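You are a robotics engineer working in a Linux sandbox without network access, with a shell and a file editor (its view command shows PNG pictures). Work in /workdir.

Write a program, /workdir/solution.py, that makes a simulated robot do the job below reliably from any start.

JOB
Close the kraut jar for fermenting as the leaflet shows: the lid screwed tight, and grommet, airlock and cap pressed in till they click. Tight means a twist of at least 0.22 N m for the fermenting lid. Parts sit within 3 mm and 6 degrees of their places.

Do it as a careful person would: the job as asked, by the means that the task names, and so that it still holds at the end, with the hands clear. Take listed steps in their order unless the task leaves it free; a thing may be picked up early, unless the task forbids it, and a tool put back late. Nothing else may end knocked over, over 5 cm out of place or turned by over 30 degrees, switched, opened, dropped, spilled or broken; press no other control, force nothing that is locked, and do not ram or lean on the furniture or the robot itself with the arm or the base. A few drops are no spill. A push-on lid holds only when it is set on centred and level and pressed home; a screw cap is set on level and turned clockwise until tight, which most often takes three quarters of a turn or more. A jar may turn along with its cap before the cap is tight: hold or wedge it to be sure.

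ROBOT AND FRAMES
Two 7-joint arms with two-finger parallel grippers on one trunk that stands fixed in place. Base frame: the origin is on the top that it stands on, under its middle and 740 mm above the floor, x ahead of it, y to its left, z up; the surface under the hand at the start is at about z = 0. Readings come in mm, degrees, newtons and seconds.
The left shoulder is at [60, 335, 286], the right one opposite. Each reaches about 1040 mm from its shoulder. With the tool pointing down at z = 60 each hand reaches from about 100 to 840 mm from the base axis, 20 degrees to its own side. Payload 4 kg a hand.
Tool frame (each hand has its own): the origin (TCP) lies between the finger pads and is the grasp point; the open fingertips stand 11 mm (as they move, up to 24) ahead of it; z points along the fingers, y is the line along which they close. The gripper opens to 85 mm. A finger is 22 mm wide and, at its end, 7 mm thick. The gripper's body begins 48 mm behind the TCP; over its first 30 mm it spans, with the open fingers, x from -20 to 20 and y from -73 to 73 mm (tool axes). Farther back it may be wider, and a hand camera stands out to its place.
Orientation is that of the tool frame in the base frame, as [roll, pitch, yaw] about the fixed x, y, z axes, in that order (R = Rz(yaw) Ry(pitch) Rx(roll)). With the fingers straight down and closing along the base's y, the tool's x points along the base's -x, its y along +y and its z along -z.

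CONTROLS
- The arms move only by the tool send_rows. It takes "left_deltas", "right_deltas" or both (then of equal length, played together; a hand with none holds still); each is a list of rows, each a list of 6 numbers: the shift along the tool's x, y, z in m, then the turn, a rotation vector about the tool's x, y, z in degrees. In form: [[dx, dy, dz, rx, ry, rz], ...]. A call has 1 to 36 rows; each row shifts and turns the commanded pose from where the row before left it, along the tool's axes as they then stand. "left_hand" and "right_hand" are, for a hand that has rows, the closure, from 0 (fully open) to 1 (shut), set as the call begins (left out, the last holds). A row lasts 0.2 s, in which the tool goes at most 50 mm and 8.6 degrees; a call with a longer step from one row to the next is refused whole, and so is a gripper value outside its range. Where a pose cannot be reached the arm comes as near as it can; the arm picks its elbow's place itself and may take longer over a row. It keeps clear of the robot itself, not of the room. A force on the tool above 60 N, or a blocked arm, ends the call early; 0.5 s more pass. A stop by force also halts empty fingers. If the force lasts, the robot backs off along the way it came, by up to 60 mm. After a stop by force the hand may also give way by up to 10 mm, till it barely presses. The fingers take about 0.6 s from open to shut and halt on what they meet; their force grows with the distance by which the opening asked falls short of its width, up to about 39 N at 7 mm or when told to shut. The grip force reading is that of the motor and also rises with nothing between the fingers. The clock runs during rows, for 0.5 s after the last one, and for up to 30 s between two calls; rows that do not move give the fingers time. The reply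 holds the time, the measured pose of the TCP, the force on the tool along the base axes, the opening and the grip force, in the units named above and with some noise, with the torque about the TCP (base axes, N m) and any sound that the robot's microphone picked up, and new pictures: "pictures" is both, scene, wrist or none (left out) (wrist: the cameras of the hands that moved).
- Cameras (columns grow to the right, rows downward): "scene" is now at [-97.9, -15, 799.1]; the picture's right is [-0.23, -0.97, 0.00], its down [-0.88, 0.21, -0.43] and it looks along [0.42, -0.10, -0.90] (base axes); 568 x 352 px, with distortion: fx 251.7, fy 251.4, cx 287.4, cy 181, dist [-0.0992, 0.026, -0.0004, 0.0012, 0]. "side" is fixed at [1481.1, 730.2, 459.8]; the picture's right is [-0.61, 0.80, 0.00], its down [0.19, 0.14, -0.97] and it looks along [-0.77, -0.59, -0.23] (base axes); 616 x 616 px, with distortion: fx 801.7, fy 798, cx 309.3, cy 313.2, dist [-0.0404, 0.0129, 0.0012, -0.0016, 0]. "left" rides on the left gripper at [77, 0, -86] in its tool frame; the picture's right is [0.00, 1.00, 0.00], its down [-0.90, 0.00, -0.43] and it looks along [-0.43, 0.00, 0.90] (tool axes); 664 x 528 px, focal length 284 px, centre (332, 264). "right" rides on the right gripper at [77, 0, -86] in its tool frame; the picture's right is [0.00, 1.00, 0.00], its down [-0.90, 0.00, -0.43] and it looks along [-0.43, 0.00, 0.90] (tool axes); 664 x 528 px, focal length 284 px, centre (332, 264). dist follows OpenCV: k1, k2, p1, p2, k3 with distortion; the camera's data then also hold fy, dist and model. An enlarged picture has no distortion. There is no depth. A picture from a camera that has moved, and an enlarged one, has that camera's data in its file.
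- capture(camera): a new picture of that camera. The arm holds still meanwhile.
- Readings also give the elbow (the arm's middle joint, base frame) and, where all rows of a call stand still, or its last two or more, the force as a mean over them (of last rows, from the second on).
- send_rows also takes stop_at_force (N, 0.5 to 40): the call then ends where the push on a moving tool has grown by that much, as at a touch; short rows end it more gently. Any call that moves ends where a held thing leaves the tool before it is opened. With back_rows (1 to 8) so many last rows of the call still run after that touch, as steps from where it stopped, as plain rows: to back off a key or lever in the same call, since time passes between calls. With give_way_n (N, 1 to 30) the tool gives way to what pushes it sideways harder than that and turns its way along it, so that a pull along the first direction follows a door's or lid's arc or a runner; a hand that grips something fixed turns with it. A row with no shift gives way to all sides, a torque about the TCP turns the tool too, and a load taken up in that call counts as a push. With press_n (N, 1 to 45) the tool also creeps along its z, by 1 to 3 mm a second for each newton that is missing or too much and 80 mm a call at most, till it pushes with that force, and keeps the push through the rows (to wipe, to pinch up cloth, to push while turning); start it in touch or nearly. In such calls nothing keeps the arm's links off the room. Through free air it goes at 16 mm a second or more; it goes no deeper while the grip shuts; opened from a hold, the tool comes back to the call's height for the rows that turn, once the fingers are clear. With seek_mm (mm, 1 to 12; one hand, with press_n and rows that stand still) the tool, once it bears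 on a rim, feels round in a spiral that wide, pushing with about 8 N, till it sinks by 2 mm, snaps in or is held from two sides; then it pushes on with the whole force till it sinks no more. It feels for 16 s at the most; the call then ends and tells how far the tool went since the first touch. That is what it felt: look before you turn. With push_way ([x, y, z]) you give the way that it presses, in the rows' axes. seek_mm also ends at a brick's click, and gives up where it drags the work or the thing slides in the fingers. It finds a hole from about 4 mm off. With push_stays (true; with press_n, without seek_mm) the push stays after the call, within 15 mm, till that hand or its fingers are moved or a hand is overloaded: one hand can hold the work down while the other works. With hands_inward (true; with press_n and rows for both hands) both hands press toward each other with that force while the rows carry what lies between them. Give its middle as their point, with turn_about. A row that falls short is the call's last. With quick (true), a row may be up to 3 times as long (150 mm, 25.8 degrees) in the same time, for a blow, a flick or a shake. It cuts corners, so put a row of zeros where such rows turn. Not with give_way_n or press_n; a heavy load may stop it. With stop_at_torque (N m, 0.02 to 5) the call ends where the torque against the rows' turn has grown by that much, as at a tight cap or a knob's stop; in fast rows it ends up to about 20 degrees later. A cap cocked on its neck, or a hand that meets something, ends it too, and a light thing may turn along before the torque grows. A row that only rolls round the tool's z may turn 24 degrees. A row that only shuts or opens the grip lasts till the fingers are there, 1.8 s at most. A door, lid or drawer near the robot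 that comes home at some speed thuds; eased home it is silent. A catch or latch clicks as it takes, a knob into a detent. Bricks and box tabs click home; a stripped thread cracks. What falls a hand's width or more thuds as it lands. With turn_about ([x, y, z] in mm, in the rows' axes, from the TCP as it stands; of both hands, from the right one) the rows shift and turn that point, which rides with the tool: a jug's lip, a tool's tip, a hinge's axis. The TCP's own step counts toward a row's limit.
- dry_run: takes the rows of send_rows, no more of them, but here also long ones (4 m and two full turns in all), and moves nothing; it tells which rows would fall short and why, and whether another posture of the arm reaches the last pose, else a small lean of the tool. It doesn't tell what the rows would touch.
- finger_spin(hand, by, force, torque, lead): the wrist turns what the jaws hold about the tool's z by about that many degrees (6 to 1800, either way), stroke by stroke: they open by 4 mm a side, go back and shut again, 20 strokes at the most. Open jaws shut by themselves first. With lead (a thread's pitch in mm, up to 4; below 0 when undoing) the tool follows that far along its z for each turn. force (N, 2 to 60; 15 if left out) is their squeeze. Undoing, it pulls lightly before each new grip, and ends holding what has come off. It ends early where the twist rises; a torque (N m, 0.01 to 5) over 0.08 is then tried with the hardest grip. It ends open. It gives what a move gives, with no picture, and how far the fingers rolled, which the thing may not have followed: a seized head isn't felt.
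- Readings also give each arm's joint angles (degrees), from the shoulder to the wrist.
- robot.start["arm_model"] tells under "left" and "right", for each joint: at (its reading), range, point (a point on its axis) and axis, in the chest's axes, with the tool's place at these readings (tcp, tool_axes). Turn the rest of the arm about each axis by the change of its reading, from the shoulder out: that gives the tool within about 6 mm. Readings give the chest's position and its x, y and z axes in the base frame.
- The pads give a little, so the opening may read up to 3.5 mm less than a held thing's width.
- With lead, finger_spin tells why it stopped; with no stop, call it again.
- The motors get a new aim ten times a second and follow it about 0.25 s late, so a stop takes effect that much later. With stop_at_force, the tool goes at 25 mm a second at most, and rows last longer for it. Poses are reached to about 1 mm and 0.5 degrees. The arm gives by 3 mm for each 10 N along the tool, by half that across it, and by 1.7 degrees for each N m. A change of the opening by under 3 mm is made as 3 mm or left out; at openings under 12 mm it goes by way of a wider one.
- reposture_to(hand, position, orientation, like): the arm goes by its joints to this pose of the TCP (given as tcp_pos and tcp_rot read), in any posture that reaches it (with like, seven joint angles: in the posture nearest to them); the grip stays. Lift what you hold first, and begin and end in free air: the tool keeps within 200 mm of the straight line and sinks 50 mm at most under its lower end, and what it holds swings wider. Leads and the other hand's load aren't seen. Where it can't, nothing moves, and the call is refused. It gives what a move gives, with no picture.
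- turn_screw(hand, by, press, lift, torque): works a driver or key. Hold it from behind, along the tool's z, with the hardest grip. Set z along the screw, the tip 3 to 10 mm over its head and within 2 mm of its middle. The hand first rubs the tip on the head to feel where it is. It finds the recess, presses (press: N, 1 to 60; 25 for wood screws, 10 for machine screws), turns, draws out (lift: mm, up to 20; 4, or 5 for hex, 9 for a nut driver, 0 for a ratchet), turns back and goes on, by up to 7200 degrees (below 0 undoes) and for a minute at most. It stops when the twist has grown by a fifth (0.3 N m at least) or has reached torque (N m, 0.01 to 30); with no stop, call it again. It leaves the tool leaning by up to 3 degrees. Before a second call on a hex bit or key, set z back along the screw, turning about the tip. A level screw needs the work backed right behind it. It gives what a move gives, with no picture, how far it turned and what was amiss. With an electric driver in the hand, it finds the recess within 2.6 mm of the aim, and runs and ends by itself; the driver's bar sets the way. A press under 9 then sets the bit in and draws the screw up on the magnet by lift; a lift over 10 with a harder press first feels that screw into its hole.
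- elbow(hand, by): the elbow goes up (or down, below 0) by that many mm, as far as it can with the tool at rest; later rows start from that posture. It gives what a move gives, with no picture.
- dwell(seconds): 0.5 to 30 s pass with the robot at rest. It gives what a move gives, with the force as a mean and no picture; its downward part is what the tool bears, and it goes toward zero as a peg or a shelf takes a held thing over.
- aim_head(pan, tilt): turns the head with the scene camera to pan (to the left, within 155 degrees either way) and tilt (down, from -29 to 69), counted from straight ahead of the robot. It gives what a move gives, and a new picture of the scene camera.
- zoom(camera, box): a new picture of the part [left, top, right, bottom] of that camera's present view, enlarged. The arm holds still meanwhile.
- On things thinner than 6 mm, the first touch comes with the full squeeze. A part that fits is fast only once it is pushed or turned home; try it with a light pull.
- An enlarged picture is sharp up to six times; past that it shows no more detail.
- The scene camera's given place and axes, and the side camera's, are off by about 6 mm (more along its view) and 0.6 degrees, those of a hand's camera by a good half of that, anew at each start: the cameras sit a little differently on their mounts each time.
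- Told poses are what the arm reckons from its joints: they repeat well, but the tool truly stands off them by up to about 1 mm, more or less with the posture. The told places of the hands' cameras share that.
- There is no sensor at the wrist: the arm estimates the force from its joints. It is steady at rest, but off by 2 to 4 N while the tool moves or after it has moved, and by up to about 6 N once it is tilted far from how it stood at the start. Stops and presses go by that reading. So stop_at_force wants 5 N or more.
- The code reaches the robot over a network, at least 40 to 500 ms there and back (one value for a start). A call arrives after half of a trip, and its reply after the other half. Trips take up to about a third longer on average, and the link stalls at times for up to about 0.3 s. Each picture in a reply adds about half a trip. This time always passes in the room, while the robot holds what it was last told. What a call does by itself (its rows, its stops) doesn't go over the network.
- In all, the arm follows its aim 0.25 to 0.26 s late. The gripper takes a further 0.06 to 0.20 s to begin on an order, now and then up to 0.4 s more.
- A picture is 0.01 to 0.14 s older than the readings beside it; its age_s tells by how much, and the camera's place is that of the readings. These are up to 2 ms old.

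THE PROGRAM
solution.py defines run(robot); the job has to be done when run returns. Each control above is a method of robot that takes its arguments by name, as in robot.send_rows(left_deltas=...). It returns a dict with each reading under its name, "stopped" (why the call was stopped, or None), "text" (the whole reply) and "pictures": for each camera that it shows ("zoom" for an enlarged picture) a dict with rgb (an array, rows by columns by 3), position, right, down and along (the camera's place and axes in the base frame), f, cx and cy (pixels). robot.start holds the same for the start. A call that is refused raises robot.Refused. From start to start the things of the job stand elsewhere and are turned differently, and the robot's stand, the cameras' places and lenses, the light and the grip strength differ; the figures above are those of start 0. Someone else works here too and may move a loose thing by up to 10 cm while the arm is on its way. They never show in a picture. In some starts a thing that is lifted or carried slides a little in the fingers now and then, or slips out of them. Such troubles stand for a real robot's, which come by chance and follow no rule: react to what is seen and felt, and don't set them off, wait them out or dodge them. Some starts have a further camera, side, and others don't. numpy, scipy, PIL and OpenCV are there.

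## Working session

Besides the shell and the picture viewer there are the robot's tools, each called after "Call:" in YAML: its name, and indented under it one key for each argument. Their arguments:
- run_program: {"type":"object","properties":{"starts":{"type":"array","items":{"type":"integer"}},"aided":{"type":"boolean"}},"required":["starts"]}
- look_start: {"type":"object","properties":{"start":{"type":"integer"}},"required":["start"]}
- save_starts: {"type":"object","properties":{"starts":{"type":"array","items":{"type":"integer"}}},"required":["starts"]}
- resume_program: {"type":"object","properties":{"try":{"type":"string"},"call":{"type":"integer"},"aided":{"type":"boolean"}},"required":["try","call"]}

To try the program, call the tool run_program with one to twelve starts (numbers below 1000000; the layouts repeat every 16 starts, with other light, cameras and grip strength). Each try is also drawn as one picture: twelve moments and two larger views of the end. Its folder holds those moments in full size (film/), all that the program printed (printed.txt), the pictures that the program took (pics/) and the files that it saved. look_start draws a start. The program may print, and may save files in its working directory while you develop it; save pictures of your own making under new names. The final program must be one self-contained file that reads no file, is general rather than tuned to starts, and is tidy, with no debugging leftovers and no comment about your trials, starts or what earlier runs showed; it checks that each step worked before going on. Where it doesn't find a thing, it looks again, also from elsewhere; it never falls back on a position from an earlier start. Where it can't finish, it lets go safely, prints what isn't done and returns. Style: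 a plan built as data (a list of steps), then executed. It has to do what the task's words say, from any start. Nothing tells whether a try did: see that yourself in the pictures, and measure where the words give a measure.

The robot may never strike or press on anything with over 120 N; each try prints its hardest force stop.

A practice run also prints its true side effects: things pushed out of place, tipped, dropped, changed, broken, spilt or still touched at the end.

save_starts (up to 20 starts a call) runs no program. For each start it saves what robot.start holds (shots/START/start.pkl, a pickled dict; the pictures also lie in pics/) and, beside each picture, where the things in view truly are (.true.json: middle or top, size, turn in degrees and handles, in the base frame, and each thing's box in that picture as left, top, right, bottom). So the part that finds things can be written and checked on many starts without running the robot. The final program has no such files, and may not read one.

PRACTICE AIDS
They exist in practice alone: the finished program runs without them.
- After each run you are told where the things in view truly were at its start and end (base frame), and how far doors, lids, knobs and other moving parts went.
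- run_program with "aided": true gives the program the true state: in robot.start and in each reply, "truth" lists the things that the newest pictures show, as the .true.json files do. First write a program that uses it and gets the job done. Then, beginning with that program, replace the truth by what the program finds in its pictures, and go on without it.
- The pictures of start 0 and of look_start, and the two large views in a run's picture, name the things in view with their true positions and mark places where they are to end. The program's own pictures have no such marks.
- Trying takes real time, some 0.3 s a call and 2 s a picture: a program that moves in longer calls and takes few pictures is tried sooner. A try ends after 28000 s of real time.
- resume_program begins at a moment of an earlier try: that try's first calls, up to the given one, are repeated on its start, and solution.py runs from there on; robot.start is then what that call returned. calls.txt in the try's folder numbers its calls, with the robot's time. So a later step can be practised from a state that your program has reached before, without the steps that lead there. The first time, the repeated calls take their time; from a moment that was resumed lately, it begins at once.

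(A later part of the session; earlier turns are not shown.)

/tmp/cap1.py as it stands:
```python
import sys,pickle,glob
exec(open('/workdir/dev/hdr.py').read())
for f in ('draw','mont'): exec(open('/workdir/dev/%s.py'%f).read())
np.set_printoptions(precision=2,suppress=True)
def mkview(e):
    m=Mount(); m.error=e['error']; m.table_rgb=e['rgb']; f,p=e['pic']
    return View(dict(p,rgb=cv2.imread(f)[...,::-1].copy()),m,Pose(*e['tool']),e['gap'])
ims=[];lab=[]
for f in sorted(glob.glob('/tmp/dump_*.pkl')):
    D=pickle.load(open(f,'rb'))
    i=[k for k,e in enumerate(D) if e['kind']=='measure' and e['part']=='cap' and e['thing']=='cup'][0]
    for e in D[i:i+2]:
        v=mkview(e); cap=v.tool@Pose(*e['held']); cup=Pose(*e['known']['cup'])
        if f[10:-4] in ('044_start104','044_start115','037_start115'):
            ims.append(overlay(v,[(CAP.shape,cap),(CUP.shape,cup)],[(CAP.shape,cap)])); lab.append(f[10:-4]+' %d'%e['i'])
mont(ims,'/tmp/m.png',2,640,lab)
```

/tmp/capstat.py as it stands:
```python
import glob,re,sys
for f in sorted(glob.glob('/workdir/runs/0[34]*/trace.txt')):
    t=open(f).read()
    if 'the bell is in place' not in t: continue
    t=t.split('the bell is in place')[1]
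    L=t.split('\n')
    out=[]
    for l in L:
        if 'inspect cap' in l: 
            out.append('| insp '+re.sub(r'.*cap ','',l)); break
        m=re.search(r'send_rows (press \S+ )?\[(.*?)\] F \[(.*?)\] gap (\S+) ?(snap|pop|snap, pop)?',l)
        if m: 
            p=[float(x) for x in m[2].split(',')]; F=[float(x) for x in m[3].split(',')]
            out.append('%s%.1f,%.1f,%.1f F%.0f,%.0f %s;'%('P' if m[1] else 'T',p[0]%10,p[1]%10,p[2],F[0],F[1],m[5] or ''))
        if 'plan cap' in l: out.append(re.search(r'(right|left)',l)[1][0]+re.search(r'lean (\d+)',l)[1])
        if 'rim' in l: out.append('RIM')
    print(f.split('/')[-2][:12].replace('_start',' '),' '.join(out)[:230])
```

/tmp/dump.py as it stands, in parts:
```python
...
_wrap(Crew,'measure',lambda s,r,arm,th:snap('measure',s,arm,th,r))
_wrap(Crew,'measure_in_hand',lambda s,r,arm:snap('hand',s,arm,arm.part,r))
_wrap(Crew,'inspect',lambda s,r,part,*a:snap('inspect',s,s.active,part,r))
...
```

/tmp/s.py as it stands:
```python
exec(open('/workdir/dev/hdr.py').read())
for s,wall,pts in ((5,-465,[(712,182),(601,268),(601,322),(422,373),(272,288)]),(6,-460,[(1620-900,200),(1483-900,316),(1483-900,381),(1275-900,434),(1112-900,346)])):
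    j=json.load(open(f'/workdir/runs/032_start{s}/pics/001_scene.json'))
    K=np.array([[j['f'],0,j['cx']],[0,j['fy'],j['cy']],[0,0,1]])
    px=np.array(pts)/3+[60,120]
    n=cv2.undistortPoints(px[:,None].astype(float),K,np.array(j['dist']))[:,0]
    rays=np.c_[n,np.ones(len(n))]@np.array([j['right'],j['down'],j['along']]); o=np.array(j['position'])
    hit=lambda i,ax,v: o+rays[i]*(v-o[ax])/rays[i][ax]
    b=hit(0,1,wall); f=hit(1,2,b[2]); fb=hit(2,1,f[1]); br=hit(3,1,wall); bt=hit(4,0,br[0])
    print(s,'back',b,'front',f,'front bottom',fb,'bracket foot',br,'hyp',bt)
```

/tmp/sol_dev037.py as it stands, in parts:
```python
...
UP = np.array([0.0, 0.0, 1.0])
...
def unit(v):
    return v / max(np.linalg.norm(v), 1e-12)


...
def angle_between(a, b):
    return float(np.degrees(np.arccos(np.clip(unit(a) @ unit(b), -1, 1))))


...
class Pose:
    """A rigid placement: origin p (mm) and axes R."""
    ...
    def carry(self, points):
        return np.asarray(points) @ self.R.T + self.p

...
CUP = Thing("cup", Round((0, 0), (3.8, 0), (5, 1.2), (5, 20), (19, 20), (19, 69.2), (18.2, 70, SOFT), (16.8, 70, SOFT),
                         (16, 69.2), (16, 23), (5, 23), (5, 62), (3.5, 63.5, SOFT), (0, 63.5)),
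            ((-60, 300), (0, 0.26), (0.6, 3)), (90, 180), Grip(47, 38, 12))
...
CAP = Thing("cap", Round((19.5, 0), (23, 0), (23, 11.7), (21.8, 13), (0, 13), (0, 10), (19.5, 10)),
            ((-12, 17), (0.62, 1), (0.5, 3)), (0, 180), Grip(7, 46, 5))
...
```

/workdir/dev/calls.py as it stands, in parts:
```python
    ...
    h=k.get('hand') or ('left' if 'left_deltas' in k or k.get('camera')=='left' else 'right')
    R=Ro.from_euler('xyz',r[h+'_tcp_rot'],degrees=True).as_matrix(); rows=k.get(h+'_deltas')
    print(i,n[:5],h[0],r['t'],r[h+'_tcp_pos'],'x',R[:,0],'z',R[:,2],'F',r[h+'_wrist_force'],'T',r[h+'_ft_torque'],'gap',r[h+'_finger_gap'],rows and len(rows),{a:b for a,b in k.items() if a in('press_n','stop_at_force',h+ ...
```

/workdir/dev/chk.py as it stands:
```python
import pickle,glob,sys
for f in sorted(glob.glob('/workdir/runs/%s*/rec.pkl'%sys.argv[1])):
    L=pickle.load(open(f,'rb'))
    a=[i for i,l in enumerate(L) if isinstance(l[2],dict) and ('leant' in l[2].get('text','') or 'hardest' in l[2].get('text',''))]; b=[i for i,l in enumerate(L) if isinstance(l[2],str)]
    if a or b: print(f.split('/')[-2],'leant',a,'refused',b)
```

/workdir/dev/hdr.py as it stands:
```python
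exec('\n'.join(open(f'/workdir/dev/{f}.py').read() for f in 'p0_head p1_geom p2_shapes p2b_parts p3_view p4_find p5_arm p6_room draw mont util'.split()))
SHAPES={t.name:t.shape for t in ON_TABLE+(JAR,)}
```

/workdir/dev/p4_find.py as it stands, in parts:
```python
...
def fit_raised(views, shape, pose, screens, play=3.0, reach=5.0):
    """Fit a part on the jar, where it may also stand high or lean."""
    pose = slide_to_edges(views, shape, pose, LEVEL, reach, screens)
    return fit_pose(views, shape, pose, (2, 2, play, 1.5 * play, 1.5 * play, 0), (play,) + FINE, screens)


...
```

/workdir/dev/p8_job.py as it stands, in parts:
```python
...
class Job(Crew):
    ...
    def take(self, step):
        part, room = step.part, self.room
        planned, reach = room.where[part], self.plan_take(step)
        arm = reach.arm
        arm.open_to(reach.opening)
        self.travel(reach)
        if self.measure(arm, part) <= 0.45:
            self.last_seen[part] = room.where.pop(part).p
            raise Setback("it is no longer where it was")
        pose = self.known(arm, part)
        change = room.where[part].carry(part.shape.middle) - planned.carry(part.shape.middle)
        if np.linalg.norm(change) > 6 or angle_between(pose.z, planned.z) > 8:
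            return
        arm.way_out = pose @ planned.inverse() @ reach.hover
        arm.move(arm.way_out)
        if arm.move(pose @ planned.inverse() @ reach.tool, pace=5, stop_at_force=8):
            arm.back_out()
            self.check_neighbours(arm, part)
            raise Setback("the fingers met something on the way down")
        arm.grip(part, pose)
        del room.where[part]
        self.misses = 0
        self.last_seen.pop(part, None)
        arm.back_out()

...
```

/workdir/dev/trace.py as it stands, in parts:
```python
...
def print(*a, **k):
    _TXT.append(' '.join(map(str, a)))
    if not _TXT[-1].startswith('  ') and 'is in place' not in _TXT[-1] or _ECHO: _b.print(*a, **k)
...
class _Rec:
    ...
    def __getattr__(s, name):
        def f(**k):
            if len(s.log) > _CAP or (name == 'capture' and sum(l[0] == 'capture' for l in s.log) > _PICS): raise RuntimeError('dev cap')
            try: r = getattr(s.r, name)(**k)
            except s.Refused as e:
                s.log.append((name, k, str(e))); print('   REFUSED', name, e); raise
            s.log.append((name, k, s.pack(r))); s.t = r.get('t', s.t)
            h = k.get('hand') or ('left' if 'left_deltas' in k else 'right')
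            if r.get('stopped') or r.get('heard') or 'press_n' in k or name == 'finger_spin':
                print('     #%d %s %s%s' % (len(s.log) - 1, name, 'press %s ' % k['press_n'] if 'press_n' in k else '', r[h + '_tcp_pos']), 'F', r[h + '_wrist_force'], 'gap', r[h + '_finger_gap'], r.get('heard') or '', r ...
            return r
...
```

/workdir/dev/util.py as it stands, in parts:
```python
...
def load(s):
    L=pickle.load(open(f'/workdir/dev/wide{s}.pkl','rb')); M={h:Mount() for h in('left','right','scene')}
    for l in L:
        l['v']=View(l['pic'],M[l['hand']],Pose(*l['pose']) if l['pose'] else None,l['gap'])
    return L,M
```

Call:
run_program:
  starts: [98,121,122,123,124,125,126,127,128,129]

```text
start 98: the program ran to its end; ended at 748 s after 354 calls; force stops 0; side effects: none; picture: runs/047_start98/film.png
truly, at the start (base frame, mm): stemmed press plate middle [156.0, -2.0, 20.0], turned -41.0 degrees; stoneware weight middle [255.0, -212.0, 13.0], turned -164.0 degrees; lip seal middle [392.0, 104.0, 6.0], turned 79.0 degrees; airlock bell middle [363.0, -13.0, 16.0], turned 103.0 degrees; fermenting lid middle [167.0, 173.0, 19.0], turned -111.0 degrees; rubber grommet middle [614.0, -91.0, 10.0], turned 88.0 degrees; airlock cup middle [662.0, -370.0, 19.0], turned 147.0 degrees; airlock cap middle [516.0, -11.0, 7.0], turned -49.0 degrees; square kraut jar middle [404.0, -107.0, 68.0], turned -45.0 degrees; airlock block middle [553.0, -185.0, 12.0], turned -45.0 degrees; fermenting jar leaflet middle [447.0, 310.0, 133.0], turned -44.0 degrees
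truly, at the end (base frame, mm): stemmed press plate middle [406.0, -107.0, 105.0], turned -86.0 degrees; stoneware weight middle [405.0, -108.0, 102.0], turned -150.0 degrees; lip seal middle [405.0, -108.0, 132.0], turned 67.0 degrees; airlock bell middle [405.0, -106.0, 201.0], turned 76.0 degrees; fermenting lid middle [404.0, -107.0, 141.0], turned 33.0 degrees; rubber grommet middle [404.0, -107.0, 160.0], turned 87.0 degrees; airlock cup middle [404.0, -107.0, 185.0], turned 156.0 degrees; airlock cap middle [404.0, -107.0, 217.0], turned -49.0 degrees; fermenting jar leaflet middle [447.0, 310.0, 133.0], turned -44.0 degrees; square kraut jar middle [404.0, -107.0, 68.0], turned -44.0 degrees
the jar is closed
calls 355 robot t 748.2 cpu 54 heard [(231, 'snap'), (280, 'snap'), (345, 'snap')]

start 121: the program ran to its end; ended at 799 s after 357 calls; force stops 0; side effects: none; picture: runs/047_start121/film.png
truly, at the start (base frame, mm): stemmed press plate middle [632.0, 79.0, 20.0], turned 158.0 degrees; stoneware weight middle [712.0, -92.0, 13.0], turned -164.0 degrees; lip seal middle [604.0, -54.0, 6.0], turned -88.0 degrees; airlock bell middle [238.0, -182.0, 16.0], turned 145.0 degrees; fermenting lid middle [840.0, -4.0, 19.0], turned -99.0 degrees; rubber grommet middle [519.0, -78.0, 10.0], turned 151.0 degrees; airlock cup middle [221.0, 39.0, 19.0], turned 109.0 degrees; airlock cap middle [219.0, -250.0, 7.0], turned -19.0 degrees; square kraut jar middle [438.0, -10.0, 68.0], turned 180.0 degrees; airlock block middle [278.0, -60.0, 12.0], turned 180.0 degrees; fermenting jar leaflet middle [636.0, -306.0, 133.0], turned 175.0 degrees
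truly, at the end (base frame, mm): stemmed press plate middle [439.0, -10.0, 105.0], turned 143.0 degrees; stoneware weight middle [439.0, -9.0, 102.0], turned -134.0 degrees; lip seal middle [438.0, -9.0, 132.0], turned -75.0 degrees; airlock bell middle [439.0, -10.0, 201.0], turned 176.0 degrees; fermenting lid middle [438.0, -10.0, 141.0], turned 89.0 degrees; rubber grommet middle [438.0, -10.0, 160.0], turned 165.0 degrees; airlock cup middle [438.0, -10.0, 185.0], turned 165.0 degrees; airlock cap middle [438.0, -10.0, 217.0], turned 11.0 degrees; airlock block middle [278.0, -60.0, 12.0], turned 180.0 degrees
the jar is closed
calls 358 robot t 798.6 cpu 59 heard [(231, 'snap'), (278, 'snap'), (348, 'snap')]

start 122: the program ran to its end; ended at 671 s after 329 calls; force stops 0; side effects: none; picture: runs/047_start122/film.png
truly, at the start (base frame, mm): stemmed press plate middle [719.0, 41.0, 20.0], turned 102.0 degrees; stoneware weight middle [455.0, 199.0, 13.0], turned -84.0 degrees; lip seal middle [383.0, -188.0, 6.0], turned 109.0 degrees; airlock bell middle [175.0, -31.0, 16.0], turned 90.0 degrees; fermenting lid middle [607.0, -126.0, 19.0], turned -14.0 degrees; rubber grommet middle [272.0, 116.0, 10.0], turned -62.0 degrees; airlock cup middle [362.0, 154.0, 19.0], turned -38.0 degrees; airlock cap middle [190.0, -145.0, 7.0], turned -159.0 degrees; square kraut jar middle [438.0, -10.0, 68.0], turned 180.0 degrees; airlock block middle [278.0, -60.0, 12.0], turned 180.0 degrees; fermenting jar leaflet middle [678.0, -340.0, 133.0], turned -178.0 degrees
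truly, at the end (base frame, mm): stemmed press plate middle [439.0, -10.0, 105.0], turned 71.0 degrees; stoneware weight middle [439.0, -10.0, 102.0], turned -104.0 degrees; lip seal middle [438.0, -10.0, 132.0], turned 79.0 degrees; airlock bell middle [438.0, -11.0, 201.0], turned 121.0 degrees; fermenting lid middle [438.0, -10.0, 141.0], turned -173.0 degrees; rubber grommet middle [438.0, -10.0, 160.0], turned -78.0 degrees; airlock cup middle [438.0, -10.0, 185.0], turned -174.0 degrees; airlock cap middle [438.0, -10.0, 217.0], turned -114.0 degrees; airlock block middle [278.0, -60.0, 12.0], turned 180.0 degrees
the jar is closed
calls 330 robot t 670.8 cpu 62 heard [(210, 'snap'), (254, 'snap'), (320, 'snap')]

start 123: the program ran to its end; ended at 808 s after 388 calls; force stops 0; side effects: none; picture: runs/047_start123/film.png
truly, at the start (base frame, mm): stemmed press plate middle [695.0, -134.0, 20.0], turned 90.0 degrees; stoneware weight middle [689.0, 34.0, 13.0], turned 22.0 degrees; lip seal middle [481.0, -123.0, 6.0], turned 91.0 degrees; airlock bell middle [596.0, 96.0, 16.0], turned 51.0 degrees; fermenting lid middle [747.0, 169.0, 19.0], turned -163.0 degrees; rubber grommet middle [383.0, 204.0, 10.0], turned 141.0 degrees; airlock cup middle [180.0, -26.0, 19.0], turned 136.0 degrees; airlock cap middle [314.0, -146.0, 7.0], turned 98.0 degrees; square kraut jar middle [438.0, -10.0, 68.0], turned 180.0 degrees; airlock block middle [278.0, -60.0, 12.0], turned 180.0 degrees; fermenting jar leaflet middle [676.0, -335.0, 133.0], turned 179.0 degrees
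truly, at the end (base frame, mm): stemmed press plate middle [439.0, -10.0, 105.0], turned 104.0 degrees; stoneware weight middle [440.0, -11.0, 102.0], turned -2.0 degrees; lip seal middle [438.0, -10.0, 132.0], turned 77.0 degrees; airlock bell middle [438.0, -11.0, 201.0], turned 30.0 degrees; fermenting lid middle [438.0, -10.0, 141.0], turned -19.0 degrees; rubber grommet middle [438.0, -10.0, 160.0], turned 112.0 degrees; airlock cup middle [438.0, -10.0, 185.0], turned -161.0 degrees; airlock cap middle [438.0, -10.0, 217.0], turned 59.0 degrees; airlock block middle [278.0, -60.0, 12.0], turned 180.0 degrees
plate: the fingers shut to 0 mm and not on the plate
plate: it is no longer where it was
cap: it stands on a rim
cap: it stands on a rim
the jar is closed
calls 389 robot t 807.7 cpu 65 heard [(243, 'snap'), (289, 'snap'), (379, 'snap')]

start 124: the program ran to its end; ended at 881 s after 402 calls; force stops 0; side effects: none; picture: runs/047_start124/film.png
truly, at the start (base frame, mm): stemmed press plate middle [495.0, 187.0, 20.0], turned -19.0 degrees; stoneware weight middle [678.0, 12.0, 13.0], turned 11.0 degrees; lip seal middle [454.0, -146.0, 6.0], turned -91.0 degrees; airlock bell middle [246.0, 190.0, 16.0], turned -154.0 degrees; fermenting lid middle [705.0, -109.0, 19.0], turned -46.0 degrees; rubber grommet middle [548.0, 109.0, 10.0], turned 31.0 degrees; airlock cup middle [574.0, 41.0, 19.0], turned 120.0 degrees; airlock cap middle [331.0, 75.0, 7.0], turned -90.0 degrees; square kraut jar middle [438.0, -10.0, 68.0], turned 180.0 degrees; airlock block middle [278.0, -60.0, 12.0], turned 180.0 degrees; fermenting jar leaflet middle [740.0, -297.0, 133.0], turned -179.0 degrees
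truly, at the end (base frame, mm): stemmed press plate middle [439.0, -11.0, 105.0], turned -49.0 degrees; stoneware weight middle [439.0, -11.0, 102.0], turned 15.0 degrees; lip seal middle [438.0, -11.0, 132.0], turned -79.0 degrees; airlock bell middle [438.0, -10.0, 201.0], turned -169.0 degrees; fermenting lid middle [438.0, -10.0, 141.0], turned 113.0 degrees; rubber grommet middle [438.0, -10.0, 160.0], turned -13.0 degrees; airlock cup middle [438.0, -10.0, 185.0], turned 161.0 degrees; airlock cap middle [438.0, -10.0, 217.0], turned -150.0 degrees; airlock block middle [278.0, -60.0, 12.0], turned 180.0 degrees
bell: the fingers shut to 0 mm and not on the bell
bell: it is no longer where it was
the jar is closed
calls 403 robot t 880.5 cpu 79 heard [(246, 'snap'), (298, 'snap'), (392, 'snap')]

start 125: the program ran to its end; ended at 861 s after 412 calls; force stops 0; side effects: none; picture: runs/047_start125/film.png
truly, at the start (base frame, mm): stemmed press plate middle [666.0, 54.0, 20.0], turned 161.0 degrees; stoneware weight middle [503.0, 92.0, 13.0], turned 45.0 degrees; lip seal middle [576.0, -128.0, 6.0], turned 11.0 degrees; airlock bell middle [216.0, -130.0, 16.0], turned -98.0 degrees; fermenting lid middle [737.0, -148.0, 19.0], turned -112.0 degrees; rubber grommet middle [404.0, -137.0, 10.0], turned -148.0 degrees; airlock cup middle [304.0, 40.0, 19.0], turned -174.0 degrees; airlock cap middle [244.0, 175.0, 7.0], turned 25.0 degrees; square kraut jar middle [438.0, -10.0, 68.0], turned 180.0 degrees; fermenting jar leaflet middle [661.0, -338.0, 133.0], turned 179.0 degrees; airlock block middle [278.0, -60.0, 12.0], turned 180.0 degrees
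truly, at the end (base frame, mm): stemmed press plate middle [437.0, -9.0, 105.0], turned 160.0 degrees; stoneware weight middle [437.0, -10.0, 102.0], turned 43.0 degrees; lip seal middle [439.0, -10.0, 132.0], turned -22.0 degrees; airlock bell middle [439.0, -11.0, 201.0], turned -31.0 degrees; fermenting lid middle [438.0, -10.0, 141.0], turned 93.0 degrees; rubber grommet middle [438.0, -10.0, 160.0], turned -133.0 degrees; airlock cup middle [438.0, -10.0, 185.0], turned 164.0 degrees; airlock cap middle [438.0, -10.0, 217.0], turned -4.0 degrees; airlock block middle [278.0, -60.0, 12.0], turned 180.0 degrees
lid: the lid left the fingers
cap: it stands on a rim
the jar is closed
calls 413 robot t 860.5 cpu 66 heard [(268, 'snap'), (322, 'snap'), (403, 'snap')]

start 126: the program ran to its end; ended at 707 s after 352 calls; force stops 0; side effects: none; picture: runs/047_start126/film.png
truly, at the start (base frame, mm): stemmed press plate middle [620.0, -36.0, 20.0], turned 2.0 degrees; stoneware weight middle [304.0, 61.0, 13.0], turned 65.0 degrees; lip seal middle [565.0, 182.0, 6.0], turned 5.0 degrees; airlock bell middle [198.0, -37.0, 16.0], turned 165.0 degrees; fermenting lid middle [787.0, -192.0, 19.0], turned 149.0 degrees; rubber grommet middle [367.0, -142.0, 10.0], turned -101.0 degrees; airlock cup middle [458.0, 74.0, 19.0], turned 142.0 degrees; airlock cap middle [91.0, -73.0, 7.0], turned 170.0 degrees; square kraut jar middle [388.0, -60.0, 68.0], turned 180.0 degrees; fermenting jar leaflet middle [550.0, -376.0, 133.0], turned -180.0 degrees; airlock block middle [228.0, -110.0, 12.0], turned 180.0 degrees
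truly, at the end (base frame, mm): stemmed press plate middle [389.0, -60.0, 105.0], turned 16.0 degrees; stoneware weight middle [389.0, -60.0, 102.0], turned -14.0 degrees; lip seal middle [389.0, -61.0, 132.0], turned -23.0 degrees; airlock bell middle [388.0, -61.0, 201.0], turned -164.0 degrees; fermenting lid middle [388.0, -61.0, 141.0], turned -9.0 degrees; rubber grommet middle [388.0, -61.0, 160.0], turned -75.0 degrees; airlock cup middle [388.0, -61.0, 185.0], turned 156.0 degrees; airlock cap middle [388.0, -61.0, 217.0], turned -116.0 degrees; fermenting jar leaflet middle [550.0, -376.0, 133.0], turned -180.0 degrees; square kraut jar middle [388.0, -61.0, 68.0], turned -180.0 degrees; airlock block middle [228.0, -110.0, 12.0], turned 180.0 degrees
the jar is closed
calls 353 robot t 707.0 cpu 70 heard [(224, 'snap'), (276, 'snap'), (343, 'snap')]

start 127: the program ran to its end; ended at 677 s after 339 calls; force stops 0; side effects: none; picture: runs/047_start127/film.png
truly, at the start (base frame, mm): stemmed press plate middle [274.0, 81.0, 20.0], turned -86.0 degrees; stoneware weight middle [460.0, 66.0, 13.0], turned 168.0 degrees; lip seal middle [568.0, -48.0, 6.0], turned -157.0 degrees; airlock bell middle [344.0, 27.0, 16.0], turned -165.0 degrees; fermenting lid middle [639.0, 99.0, 19.0], turned -28.0 degrees; rubber grommet middle [279.0, -287.0, 10.0], turned 126.0 degrees; airlock cup middle [182.0, 11.0, 19.0], turned 163.0 degrees; airlock cap middle [349.0, -214.0, 7.0], turned -102.0 degrees; square kraut jar middle [388.0, -60.0, 68.0], turned 180.0 degrees; airlock block middle [228.0, -110.0, 12.0], turned 180.0 degrees
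truly, at the end (base frame, mm): stemmed press plate middle [388.0, -59.0, 105.0], turned -117.0 degrees; stoneware weight middle [388.0, -59.0, 102.0], turned -175.0 degrees; lip seal middle [388.0, -60.0, 132.0], turned -170.0 degrees; airlock bell middle [389.0, -59.0, 201.0], turned 166.0 degrees; fermenting lid middle [388.0, -60.0, 141.0], turned 135.0 degrees; rubber grommet middle [388.0, -60.0, 160.0], turned 152.0 degrees; airlock cup middle [388.0, -60.0, 185.0], turned 158.0 degrees; airlock cap middle [388.0, -60.0, 217.0], turned -27.0 degrees; square kraut jar middle [388.0, -60.0, 68.0], turned -178.0 degrees; airlock block middle [228.0, -110.0, 12.0], turned 180.0 degrees
the jar is closed
calls 340 robot t 676.9 cpu 63 heard [(210, 'snap'), (263, 'snap'), (330, 'snap')]

start 128: the program ran to its end; ended at 831 s after 370 calls; force stops 0; side effects: none; picture: runs/047_start128/film.png
truly, at the start (base frame, mm): stemmed press plate middle [653.0, 164.0, 20.0], turned -170.0 degrees; stoneware weight middle [666.0, -51.0, 13.0], turned -132.0 degrees; lip seal middle [470.0, -209.0, 6.0], turned 5.0 degrees; airlock bell middle [284.0, -23.0, 16.0], turned -47.0 degrees; fermenting lid middle [547.0, -61.0, 19.0], turned 113.0 degrees; rubber grommet middle [29.0, -151.0, 10.0], turned -166.0 degrees; airlock cup middle [479.0, 106.0, 19.0], turned 65.0 degrees; airlock cap middle [180.0, 49.0, 7.0], turned -87.0 degrees; fermenting jar leaflet middle [576.0, -380.0, 133.0], turned 177.0 degrees; square kraut jar middle [388.0, -60.0, 68.0], turned 180.0 degrees; airlock block middle [228.0, -110.0, 12.0], turned 180.0 degrees
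truly, at the end (base frame, mm): stemmed press plate middle [388.0, -60.0, 105.0], turned 158.0 degrees; stoneware weight middle [388.0, -60.0, 102.0], turned -124.0 degrees; lip seal middle [388.0, -61.0, 132.0], turned 89.0 degrees; airlock bell middle [387.0, -60.0, 201.0], turned -18.0 degrees; fermenting lid middle [388.0, -60.0, 141.0], turned -61.0 degrees; rubber grommet middle [388.0, -60.0, 160.0], turned -92.0 degrees; airlock cup middle [388.0, -60.0, 185.0], turned -174.0 degrees; airlock cap middle [388.0, -60.0, 217.0], turned -118.0 degrees; square kraut jar middle [388.0, -60.0, 68.0], turned 179.0 degrees; fermenting jar leaflet middle [576.0, -380.0, 133.0], turned 177.0 degrees; airlock block middle [228.0, -110.0, 12.0], turned 180.0 degrees
cap: it stands on a rim
the jar is closed
calls 371 robot t 830.6 cpu 71 heard [(230, 'snap'), (282, 'snap'), (361, 'snap')]

start 129: the program ran to its end; ended at 722 s after 357 calls; force stops 0; side effects: none; picture: runs/047_start129/film.png
truly, at the start (base frame, mm): stemmed press plate middle [340.0, 56.0, 20.0], turned -13.0 degrees; stoneware weight middle [661.0, -137.0, 13.0], turned -99.0 degrees; lip seal middle [500.0, -100.0, 6.0], turned -97.0 degrees; airlock bell middle [422.0, -159.0, 16.0], turned -86.0 degrees; fermenting lid middle [543.0, 99.0, 19.0], turned -13.0 degrees; rubber grommet middle [190.0, -6.0, 10.0], turned -88.0 degrees; airlock cup middle [256.0, -43.0, 19.0], turned -64.0 degrees; airlock cap middle [110.0, 119.0, 7.0], turned -154.0 degrees; square kraut jar middle [388.0, -60.0, 68.0], turned 180.0 degrees; airlock block middle [228.0, -110.0, 12.0], turned 180.0 degrees; fermenting jar leaflet middle [646.0, -382.0, 133.0], turned -179.0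 degrees
truly, at the end (base frame, mm): stemmed press plate middle [388.0, -59.0, 105.0], turned -44.0 degrees; stoneware weight middle [388.0, -59.0, 102.0], turned -65.0 degrees; lip seal middle [388.0, -60.0, 132.0], turned -84.0 degrees; airlock bell middle [388.0, -60.0, 201.0], turned -59.0 degrees; fermenting lid middle [388.0, -60.0, 141.0], turned 143.0 degrees; rubber grommet middle [388.0, -60.0, 160.0], turned -88.0 degrees; airlock cup middle [388.0, -60.0, 185.0], turned 138.0 degrees; airlock cap middle [388.0, -60.0, 217.0], turned 154.0 degrees; square kraut jar middle [388.0, -60.0, 68.0], turned 179.0 degrees; airlock block middle [228.0, -110.0, 12.0], turned 180.0 degrees
cap: it stands on a rim
cap: it stands on a rim
the jar is closed
calls 358 robot t 722.2 cpu 60 heard [(212, 'snap'), (257, 'snap'), (348, 'snap')]
```

```bash
cd /workdir
mkdir -p dev/good047; cp dev/p*.py dev/good047/; python dev/chk.py 047; python /tmp/capstat.py | grep ^047; for d in 123 129; do sed -n '/bell is in place/,/inspect cap/p' runs/047_start$d/trace.txt | cut -c1-140; done
```

```text
047 121 l15 T5.1,2.3,237.7 F2,0 ; | insp 0.91 [437.6  -8.6 211.3] tilt 0.2 from jar [0.2 0.1]
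047 122 l0 T8.9,9.3,235.2 F1,1 ; | insp 0.93 [437.3 -10.9 211.7] tilt 1.3 from jar [ 0.3 -0.2]
047 123 r0 T8.2,9.5,243.5 F-0,-1 ; RIM T8.0,9.9,243.6 F-1,-2 ; RIM T8.4,9.8,243.6 F-2,-0 ; P8.2,9.7,243.3 F-4,-2 ; P8.5,9.7,235.7 F-5,-2 ; | insp 0.86 [437.3 -10.1 211.6] tilt 0.8 from jar [-0.3 -0.5]
047 124 r0 T7.5,9.0,235.6 F0,-2 ; | insp 0.82 [438.9 -10.5 211.6] tilt 1.0 from jar [-0.3 -0. ]
047 125 r15 T7.9,9.7,245.7 F-1,3 ; RIM T7.1,8.5,237.5 F-1,1 ; | insp 0.91 [437.4 -10.1 211.9] tilt 0.2 from jar [0.3 0. ]
047 126 l15 | insp 0.84 [387.6 -59.5 212. ] tilt 0.3 from jar [ 0.2 -0.9]
047 127 r0 | insp 0.76 [388.8 -59.7 211.5] tilt 1.0 from jar [0.5 0. ]
047 128 r0 T8.0,0.4,243.0 F2,0 ; RIM T8.0,0.3,235.9 F-0,-1 ; | insp 0.85 [387.7 -58.9 211.5] tilt 1.0 from jar [-0.2  0.4]
047 129 r0 T9.0,0.3,242.7 F0,-1 ; RIM T9.6,0.9,243.5 F1,-2 ; RIM T9.0,0.5,242.2 F0,-0 ; P9.2,0.5,237.7 F-3,-1 ; | insp 0.85 [389.3 -59.8 213.3] tilt 1.9 from jar [ 0. -0.]
047 98 r0 T3.8,1.9,235.7 F-0,-0 ; | insp 0.89 [ 404.  -108.1  211.8] tilt 0.5 from jar [0.6 0.5]
the bell is in place
  #322 t700 plan cap right cost 11 lean 0 open 64 [ 36.  20.  -0. 127.   0.  33.  54.]
  #326 t712 measure right cap 0.81 [ 313.7 -146.1    0. ] tilt 0.0 change [-0.5 -1.1  0. ]
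  #329 t719 grip cap 46.5 46.5 [ 313.9 -146.3   24.5] [ 0.2  0.  24.5]
  #334 t726 in hand cap 0.89 slid [-1.  -1.  -0.2] tipped [ 0. -0. -0.] gap 46.5
  #336 t728 measure right cup 0.89 [437.  -10.5 151.2] tilt 0.4 change [-0.7 -0.5  0.2]
  #339 t731 in hand cap 0.95 slid [-0.  -0.  -0.2] tipped [-0. -0.  0.] gap 46.5 seat [0.3 0.6 0. ]
     #341 send_rows [438.2, -10.5, 243.5] F [-0.2, -0.7, 0.1] gap 45.5   stopped in row 7 (right hand): the force on the tool changed by as 
cap: it stands on a rim
  #344 t736 in hand cap 0.91 slid [ 0.3 -0.   0.3] tipped [ 0. -0.  0.] gap 45.5
  #346 t738 measure right cup 0.90 [437.  -10.5 151.4] tilt 0.4 change [-0.3 -0.6  0.2]
  #349 t741 in hand cap 0.95 slid [-0.1  0.2 -0. ] tipped [ 0. -0. -0.] gap 45.5 seat [0.3 0.6 0. ]
     #351 send_rows [438.0, -10.1, 243.6] F [-1.1, -1.8, 2.5] gap 45.5   stopped in row 7 (right hand): the force on the tool changed by as 
cap: it stands on a rim
  #354 t747 in hand cap 0.93 slid [-0.1  0.1 -0.1] tipped [-0. -0.  0.] gap 45.5
  #356 t748 measure right cup 0.90 [436.9 -10.3 151.3] tilt 0.4 change [-0.4 -0.4 -0.1]
  #359 t751 in hand cap 0.93 slid [-0.2 -0.5  0.6] tipped [ 0. -0.  0.] gap 45.5 seat [0.3 0.4 0. ]
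     #361 send_rows [438.4, -10.2, 243.6] F [-2.5, -0.5, 1.0] gap 45.5   stopped in row 7 (right hand): the force on the tool changed by as 
     #362 send_rows press 9 [438.2, -10.3, 243.3] F [-4.0, -2.4, 8.4] gap 45.5   
     #363 send_rows press 9 [438.5, -10.3, 235.7] F [-5.2, -1.5, 9.4] gap 45.5   
  #370 t769 inspect cap 0.86 [437.3 -10.1 211.6] tilt 0.8 from jar [-0.3 -0.5]
the bell is in place
  #294 t628 plan cap right cost 2 lean 0 open 64 [ 83.  33.  -0. 102.   0.  45.   7.]
  #298 t634 measure right cap 0.72 [111.6 119.7   0. ] tilt 0.0 change [-1.   2.1  0. ]
  #301 t641 grip cap 46.8 42.7 [111.9 119.2  23.7] [ 0.5 -0.  23.7]
  #306 t648 in hand cap 0.93 slid [-0.4  0.7  1.8] tipped [-0. -0.  0.] gap 46.4
  #308 t650 measure right cup 0.87 [388.9 -60.4 149.9] tilt 0.5 change [-0.4 -0.5  0.2]
  #311 t652 in hand cap 0.96 slid [-0.1 -0.1 -0.4] tipped [-0. -0. -0.] gap 46.4 seat [0.6 0.5 0. ]
     #313 send_rows [389.0, -59.7, 242.7] F [0.1, -0.6, 0.2] gap 46.4   stopped in row 8 (right hand): the force on the tool changed by as m
cap: it stands on a rim
  #316 t658 in hand cap 0.92 slid [ 0.5 -0.5 -0.4] tipped [-0. -0. -0.] gap 46.4
  #318 t660 measure right cup 0.87 [388.9 -60.4 150.1] tilt 0.7 change [-0.7 -0.5  0.2]
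  #321 t662 in hand cap 0.92 slid [-0.4  0.1 -0.1] tipped [ 0. -0. -0.] gap 46.4 seat [0.4 0.6 0. ]
     #323 send_rows [389.6, -59.1, 243.5] F [1.2, -1.5, -1.3] gap 46.4   stopped in row 7 (right hand): the force on the tool changed by as 
cap: it stands on a rim
  #326 t668 in hand cap 0.91 slid [-0.3 -0.   0.3] tipped [-0. -0. -0.] gap 46.0
  #328 t670 measure right cup 0.86 [388.6 -60.5 149.9] tilt 0.8 change [-0.6 -0.7 -0.1]
  #331 t672 in hand cap 0.94 slid [0.2 0.1 0.1] tipped [-0. -0. -0.] gap 46.0 seat [0.7 0.8 0. ]
     #333 send_rows [389.0, -59.5, 242.2] F [0.5, -0.3, -1.5] gap 46.0   stopped in row 7 (right hand): the force on the tool changed by as 
     #334 send_rows press 9 [389.2, -59.5, 237.7] F [-2.9, -1.2, 3.0] gap 46.0   
  #342 t689 inspect cap 0.85 [389.3 -59.8 213.3] tilt 1.9 from jar [ 0. -0.]
```

```bash
cd /workdir/dev; ls -d ../runs/047* | xargs -n1 basename | (OMP_NUM_THREADS=1 xargs -P2 -I{} sh -c 'python /tmp/dump.py {} >/dev/null') 2>&1 | tail -5
cat > /tmp/cap3.py <<'E'
exec(open('/tmp/cap1.py').read().split('ims=[]')[0])
np.set_printoptions(precision=1,suppress=True,sign=' ',floatmode='fixed')
rows=[]
for f in sorted(glob.glob('/tmp/dump_*.pkl')):
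    D=pickle.load(open(f,'rb')); L=pickle.load(open('/workdir/runs/%s/rec.pkl'%f[10:-4],'rb'))
    for k,m in enumerate(D):
        if not(m['kind']=='measure' and m['part']=='cap' and m['thing']=='cup'): continue
        while D[k+1]['kind']=='hand' and D[k+1]['i']-D[k]['i']<=3 and (k==D.index(m) if False else True):
            k+=1
            if L[D[k]['i']+2][1].get('stop_at_force')==6: break
        e=D[k]; v=mkview(e); h=e['side']; sh=CUP.shape; seat=Pose(*m['known']['cup']); hd=Pose(*e['held'])
        sc=[(CAP.shape,v.tool@hd)]; fit=fit_raised([v],sh,seat,sc,play=0.02,reach=3)
        r=L[e['i']+2][2]; tool=Pose(r[h+'_tcp_pos'],Rotation.from_euler('xyz',r[h+'_tcp_rot'],degrees=True).as_matrix()); cap=tool@hd
        x=unit(v.tool.R[:,0]*[1,1,0]); A=np.array([x,np.cross(UP,x)]); top=UP*70
        rows.append((cap.p[2]>216,f[10:-4],angle_between(tool.z,-UP),A@(cap.p-seat.carry(top)),A@(cap.p-fit.carry(top)),cap.p[2],seat.p[2],A@(cap.z*57.3),A@(seat.z*57.3)))
for r in sorted(rows,key=lambda r:r[0]): print('RIM ' if r[0] else 'free',r[1][:3],r[1][9:].ljust(3),'l%2.0f'%r[2],'aside',r[3],'same',r[4],'z %.1f cup %.1f'%r[5:7],r[7],r[8])
E
python /tmp/cap3.py
```

```text
free 037 103 l 0 aside [-0.3  0.1] same [-0.6 -0.1] z 211.4 cup 150.9 [ 0.1 -0.1] [ 0.1  0.2]
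free 037 104 l15 aside [ 0.0  0.0] same [ 0.0 -0.2] z 210.3 cup 150.2 [-0.0 -0.1] [-0.2  0.1]
free 037 106 l 0 aside [-0.1 -0.2] same [-0.8 -0.8] z 209.8 cup 150.4 [-0.1 -0.1] [ 0.1  0.2]
free 037 112 l 1 aside [-0.6 -0.4] same [-1.0  0.1] z 212.7 cup 151.6 [ 0.0  0.1] [ 0.3  0.2]
free 037 113 l 0 aside [ 0.0 -0.4] same [-0.3  0.1] z 211.5 cup 151.1 [ 0.1 -0.0] [ 0.1  0.0]
free 037 114 l 0 aside [-0.1 -0.4] same [-0.3  0.1] z 211.5 cup 151.2 [ 0.2 -0.2] [ 0.2  0.2]
free 037 115 l 1 aside [-0.2  0.3] same [-0.8 -0.5] z 209.8 cup 149.6 [-0.3 -0.0] [ 0.2  0.0]
free 037 99  l 0 aside [-0.3 -0.5] same [-0.7  0.2] z 210.1 cup 150.1 [-0.1  0.3] [ 0.3  0.1]
free 044 116 l 0 aside [-0.6 -0.4] same [-0.9 -0.4] z 210.5 cup 150.3 [-0.2  0.1] [ 0.2  0.4]
free 044 117 l 0 aside [-0.2 -0.0] same [-0.5  0.1] z 211.3 cup 150.6 [-0.2  0.1] [ 0.3 -0.3]
free 044 118 l 0 aside [-0.1 -0.1] same [-0.5  0.0] z 210.4 cup 150.5 [ 0.1  0.0] [ 0.3 -0.2]
free 044 119 l 0 aside [ 0.1  0.2] same [-0.7 -0.0] z 211.5 cup 150.7 [-0.1 -0.2] [ 0.2 -0.1]
free 044 120 l15 aside [-0.5 -0.2] same [-0.2  0.1] z 210.2 cup 150.0 [ 0.1 -0.1] [-0.1 -0.1]
RIM  037 115 l 1 aside [-0.2  0.4] same [-0.8 -2.6] z 218.5 cup 150.1 [-0.2 -0.2] [ 0.3 -0.1]
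RIM  037 115 l 0 aside [-0.4 -0.1] same [-1.0 -3.1] z 219.0 cup 150.4 [ 0.2 -0.2] [ 0.5 -0.2]
RIM  044 104 l16 aside [ 0.6  0.0] same [ 0.4 -0.7] z 217.9 cup 150.0 [ 0.2 -0.2] [-0.2  0.2]
RIM  044 115 l 0 aside [ 0.7 -0.6] same [ 0.3 -1.2] z 218.6 cup 150.7 [ 0.2 -0.0] [-0.2  0.4]
RIM  044 115 l 3 aside [-0.4  0.1] same [-0.9 -0.6] z 217.6 cup 150.5 [ 0.2 -0.2] [ 0.2  0.2]
```

```bash
cd /workdir/dev; sed -i "s/lambda s,r,arm:snap('hand'/lambda s,r,arm,*a:snap('hand'/" /tmp/dump.py; ls -d ../runs/047* | xargs -n1 basename | (OMP_NUM_THREADS=1 xargs -P2 -I{} sh -c 'python /tmp/dump.py {} >/dev/null') 2>&1 | tail -5; python /tmp/cap3.py | grep " 047"
```

```text
free 047 121 l15 aside [-0.1 -0.3] same [ 0.1 -0.3] z 210.3 cup 150.6 [ 0.1  0.0] [-0.3  0.2]
free 047 122 l 0 aside [ 0.6  0.1] same [ 0.1  0.1] z 212.0 cup 151.2 [ 0.0  0.0] [ 0.3  0.0]
free 047 124 l 0 aside [-0.4 -0.1] same [-0.5 -0.1] z 210.8 cup 150.5 [ 0.0  0.2] [-0.1  0.2]
free 047 125 l15 aside [-0.3  0.6] same [-0.6 -0.1] z 211.6 cup 151.0 [ 0.1  0.1] [ 0.0  0.1]
free 047 126 l15 aside [-0.1 -0.3] same [-0.1 -0.3] z 210.9 cup 150.4 [ 0.1  0.1] [-0.3 -0.0]
free 047 127 l 0 aside [ 0.2 -0.1] same [-0.1  0.2] z 210.0 cup 150.6 [ 0.0 -0.2] [-0.2 -0.6]
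free 047 128 l 0 aside [ 0.0 -0.1] same [-0.6  0.1] z 211.1 cup 150.7 [ 0.0 -0.1] [ 0.2 -0.1]
free 047 98  l 0 aside [ 0.2  0.3] same [ 0.1  0.2] z 210.9 cup 150.5 [ 0.0  0.0] [-0.1 -0.2]
RIM  047 123 l 0 aside [-0.4  0.1] same [-1.0 -0.1] z 219.4 cup 151.2 [-0.2  0.0] [ 0.4  0.1]
RIM  047 123 l 0 aside [-0.0  0.4] same [-0.7  0.2] z 219.3 cup 151.4 [ 0.0  0.0] [ 0.4  0.1]
RIM  047 123 l 0 aside [-0.2  0.3] same [-0.7  0.2] z 218.8 cup 151.3 [ 0.0 -0.0] [ 0.3  0.1]
RIM  047 125 l15 aside [ 1.3  0.9] same [ 1.0 -0.1] z 219.6 cup 151.1 [ 0.1  0.1] [ 0.2  0.1]
RIM  047 128 l 0 aside [-0.1  0.3] same [-0.4  0.3] z 217.4 cup 150.6 [ 0.0  0.1] [-0.1 -0.2]
RIM  047 129 l 0 aside [-0.0 -0.4] same [-0.8 -0.3] z 217.5 cup 149.9 [ 0.0 -0.1] [ 0.4  0.2]
RIM  047 129 l 0 aside [ 0.7  0.1] same [ 0.0 -0.1] z 218.9 cup 150.1 [ 0.0 -0.1] [ 0.7  0.0]
RIM  047 129 l 0 aside [-0.0  0.1] same [-1.1  0.0] z 217.2 cup 149.9 [ 0.0 -0.1] [ 0.8  0.0]
```

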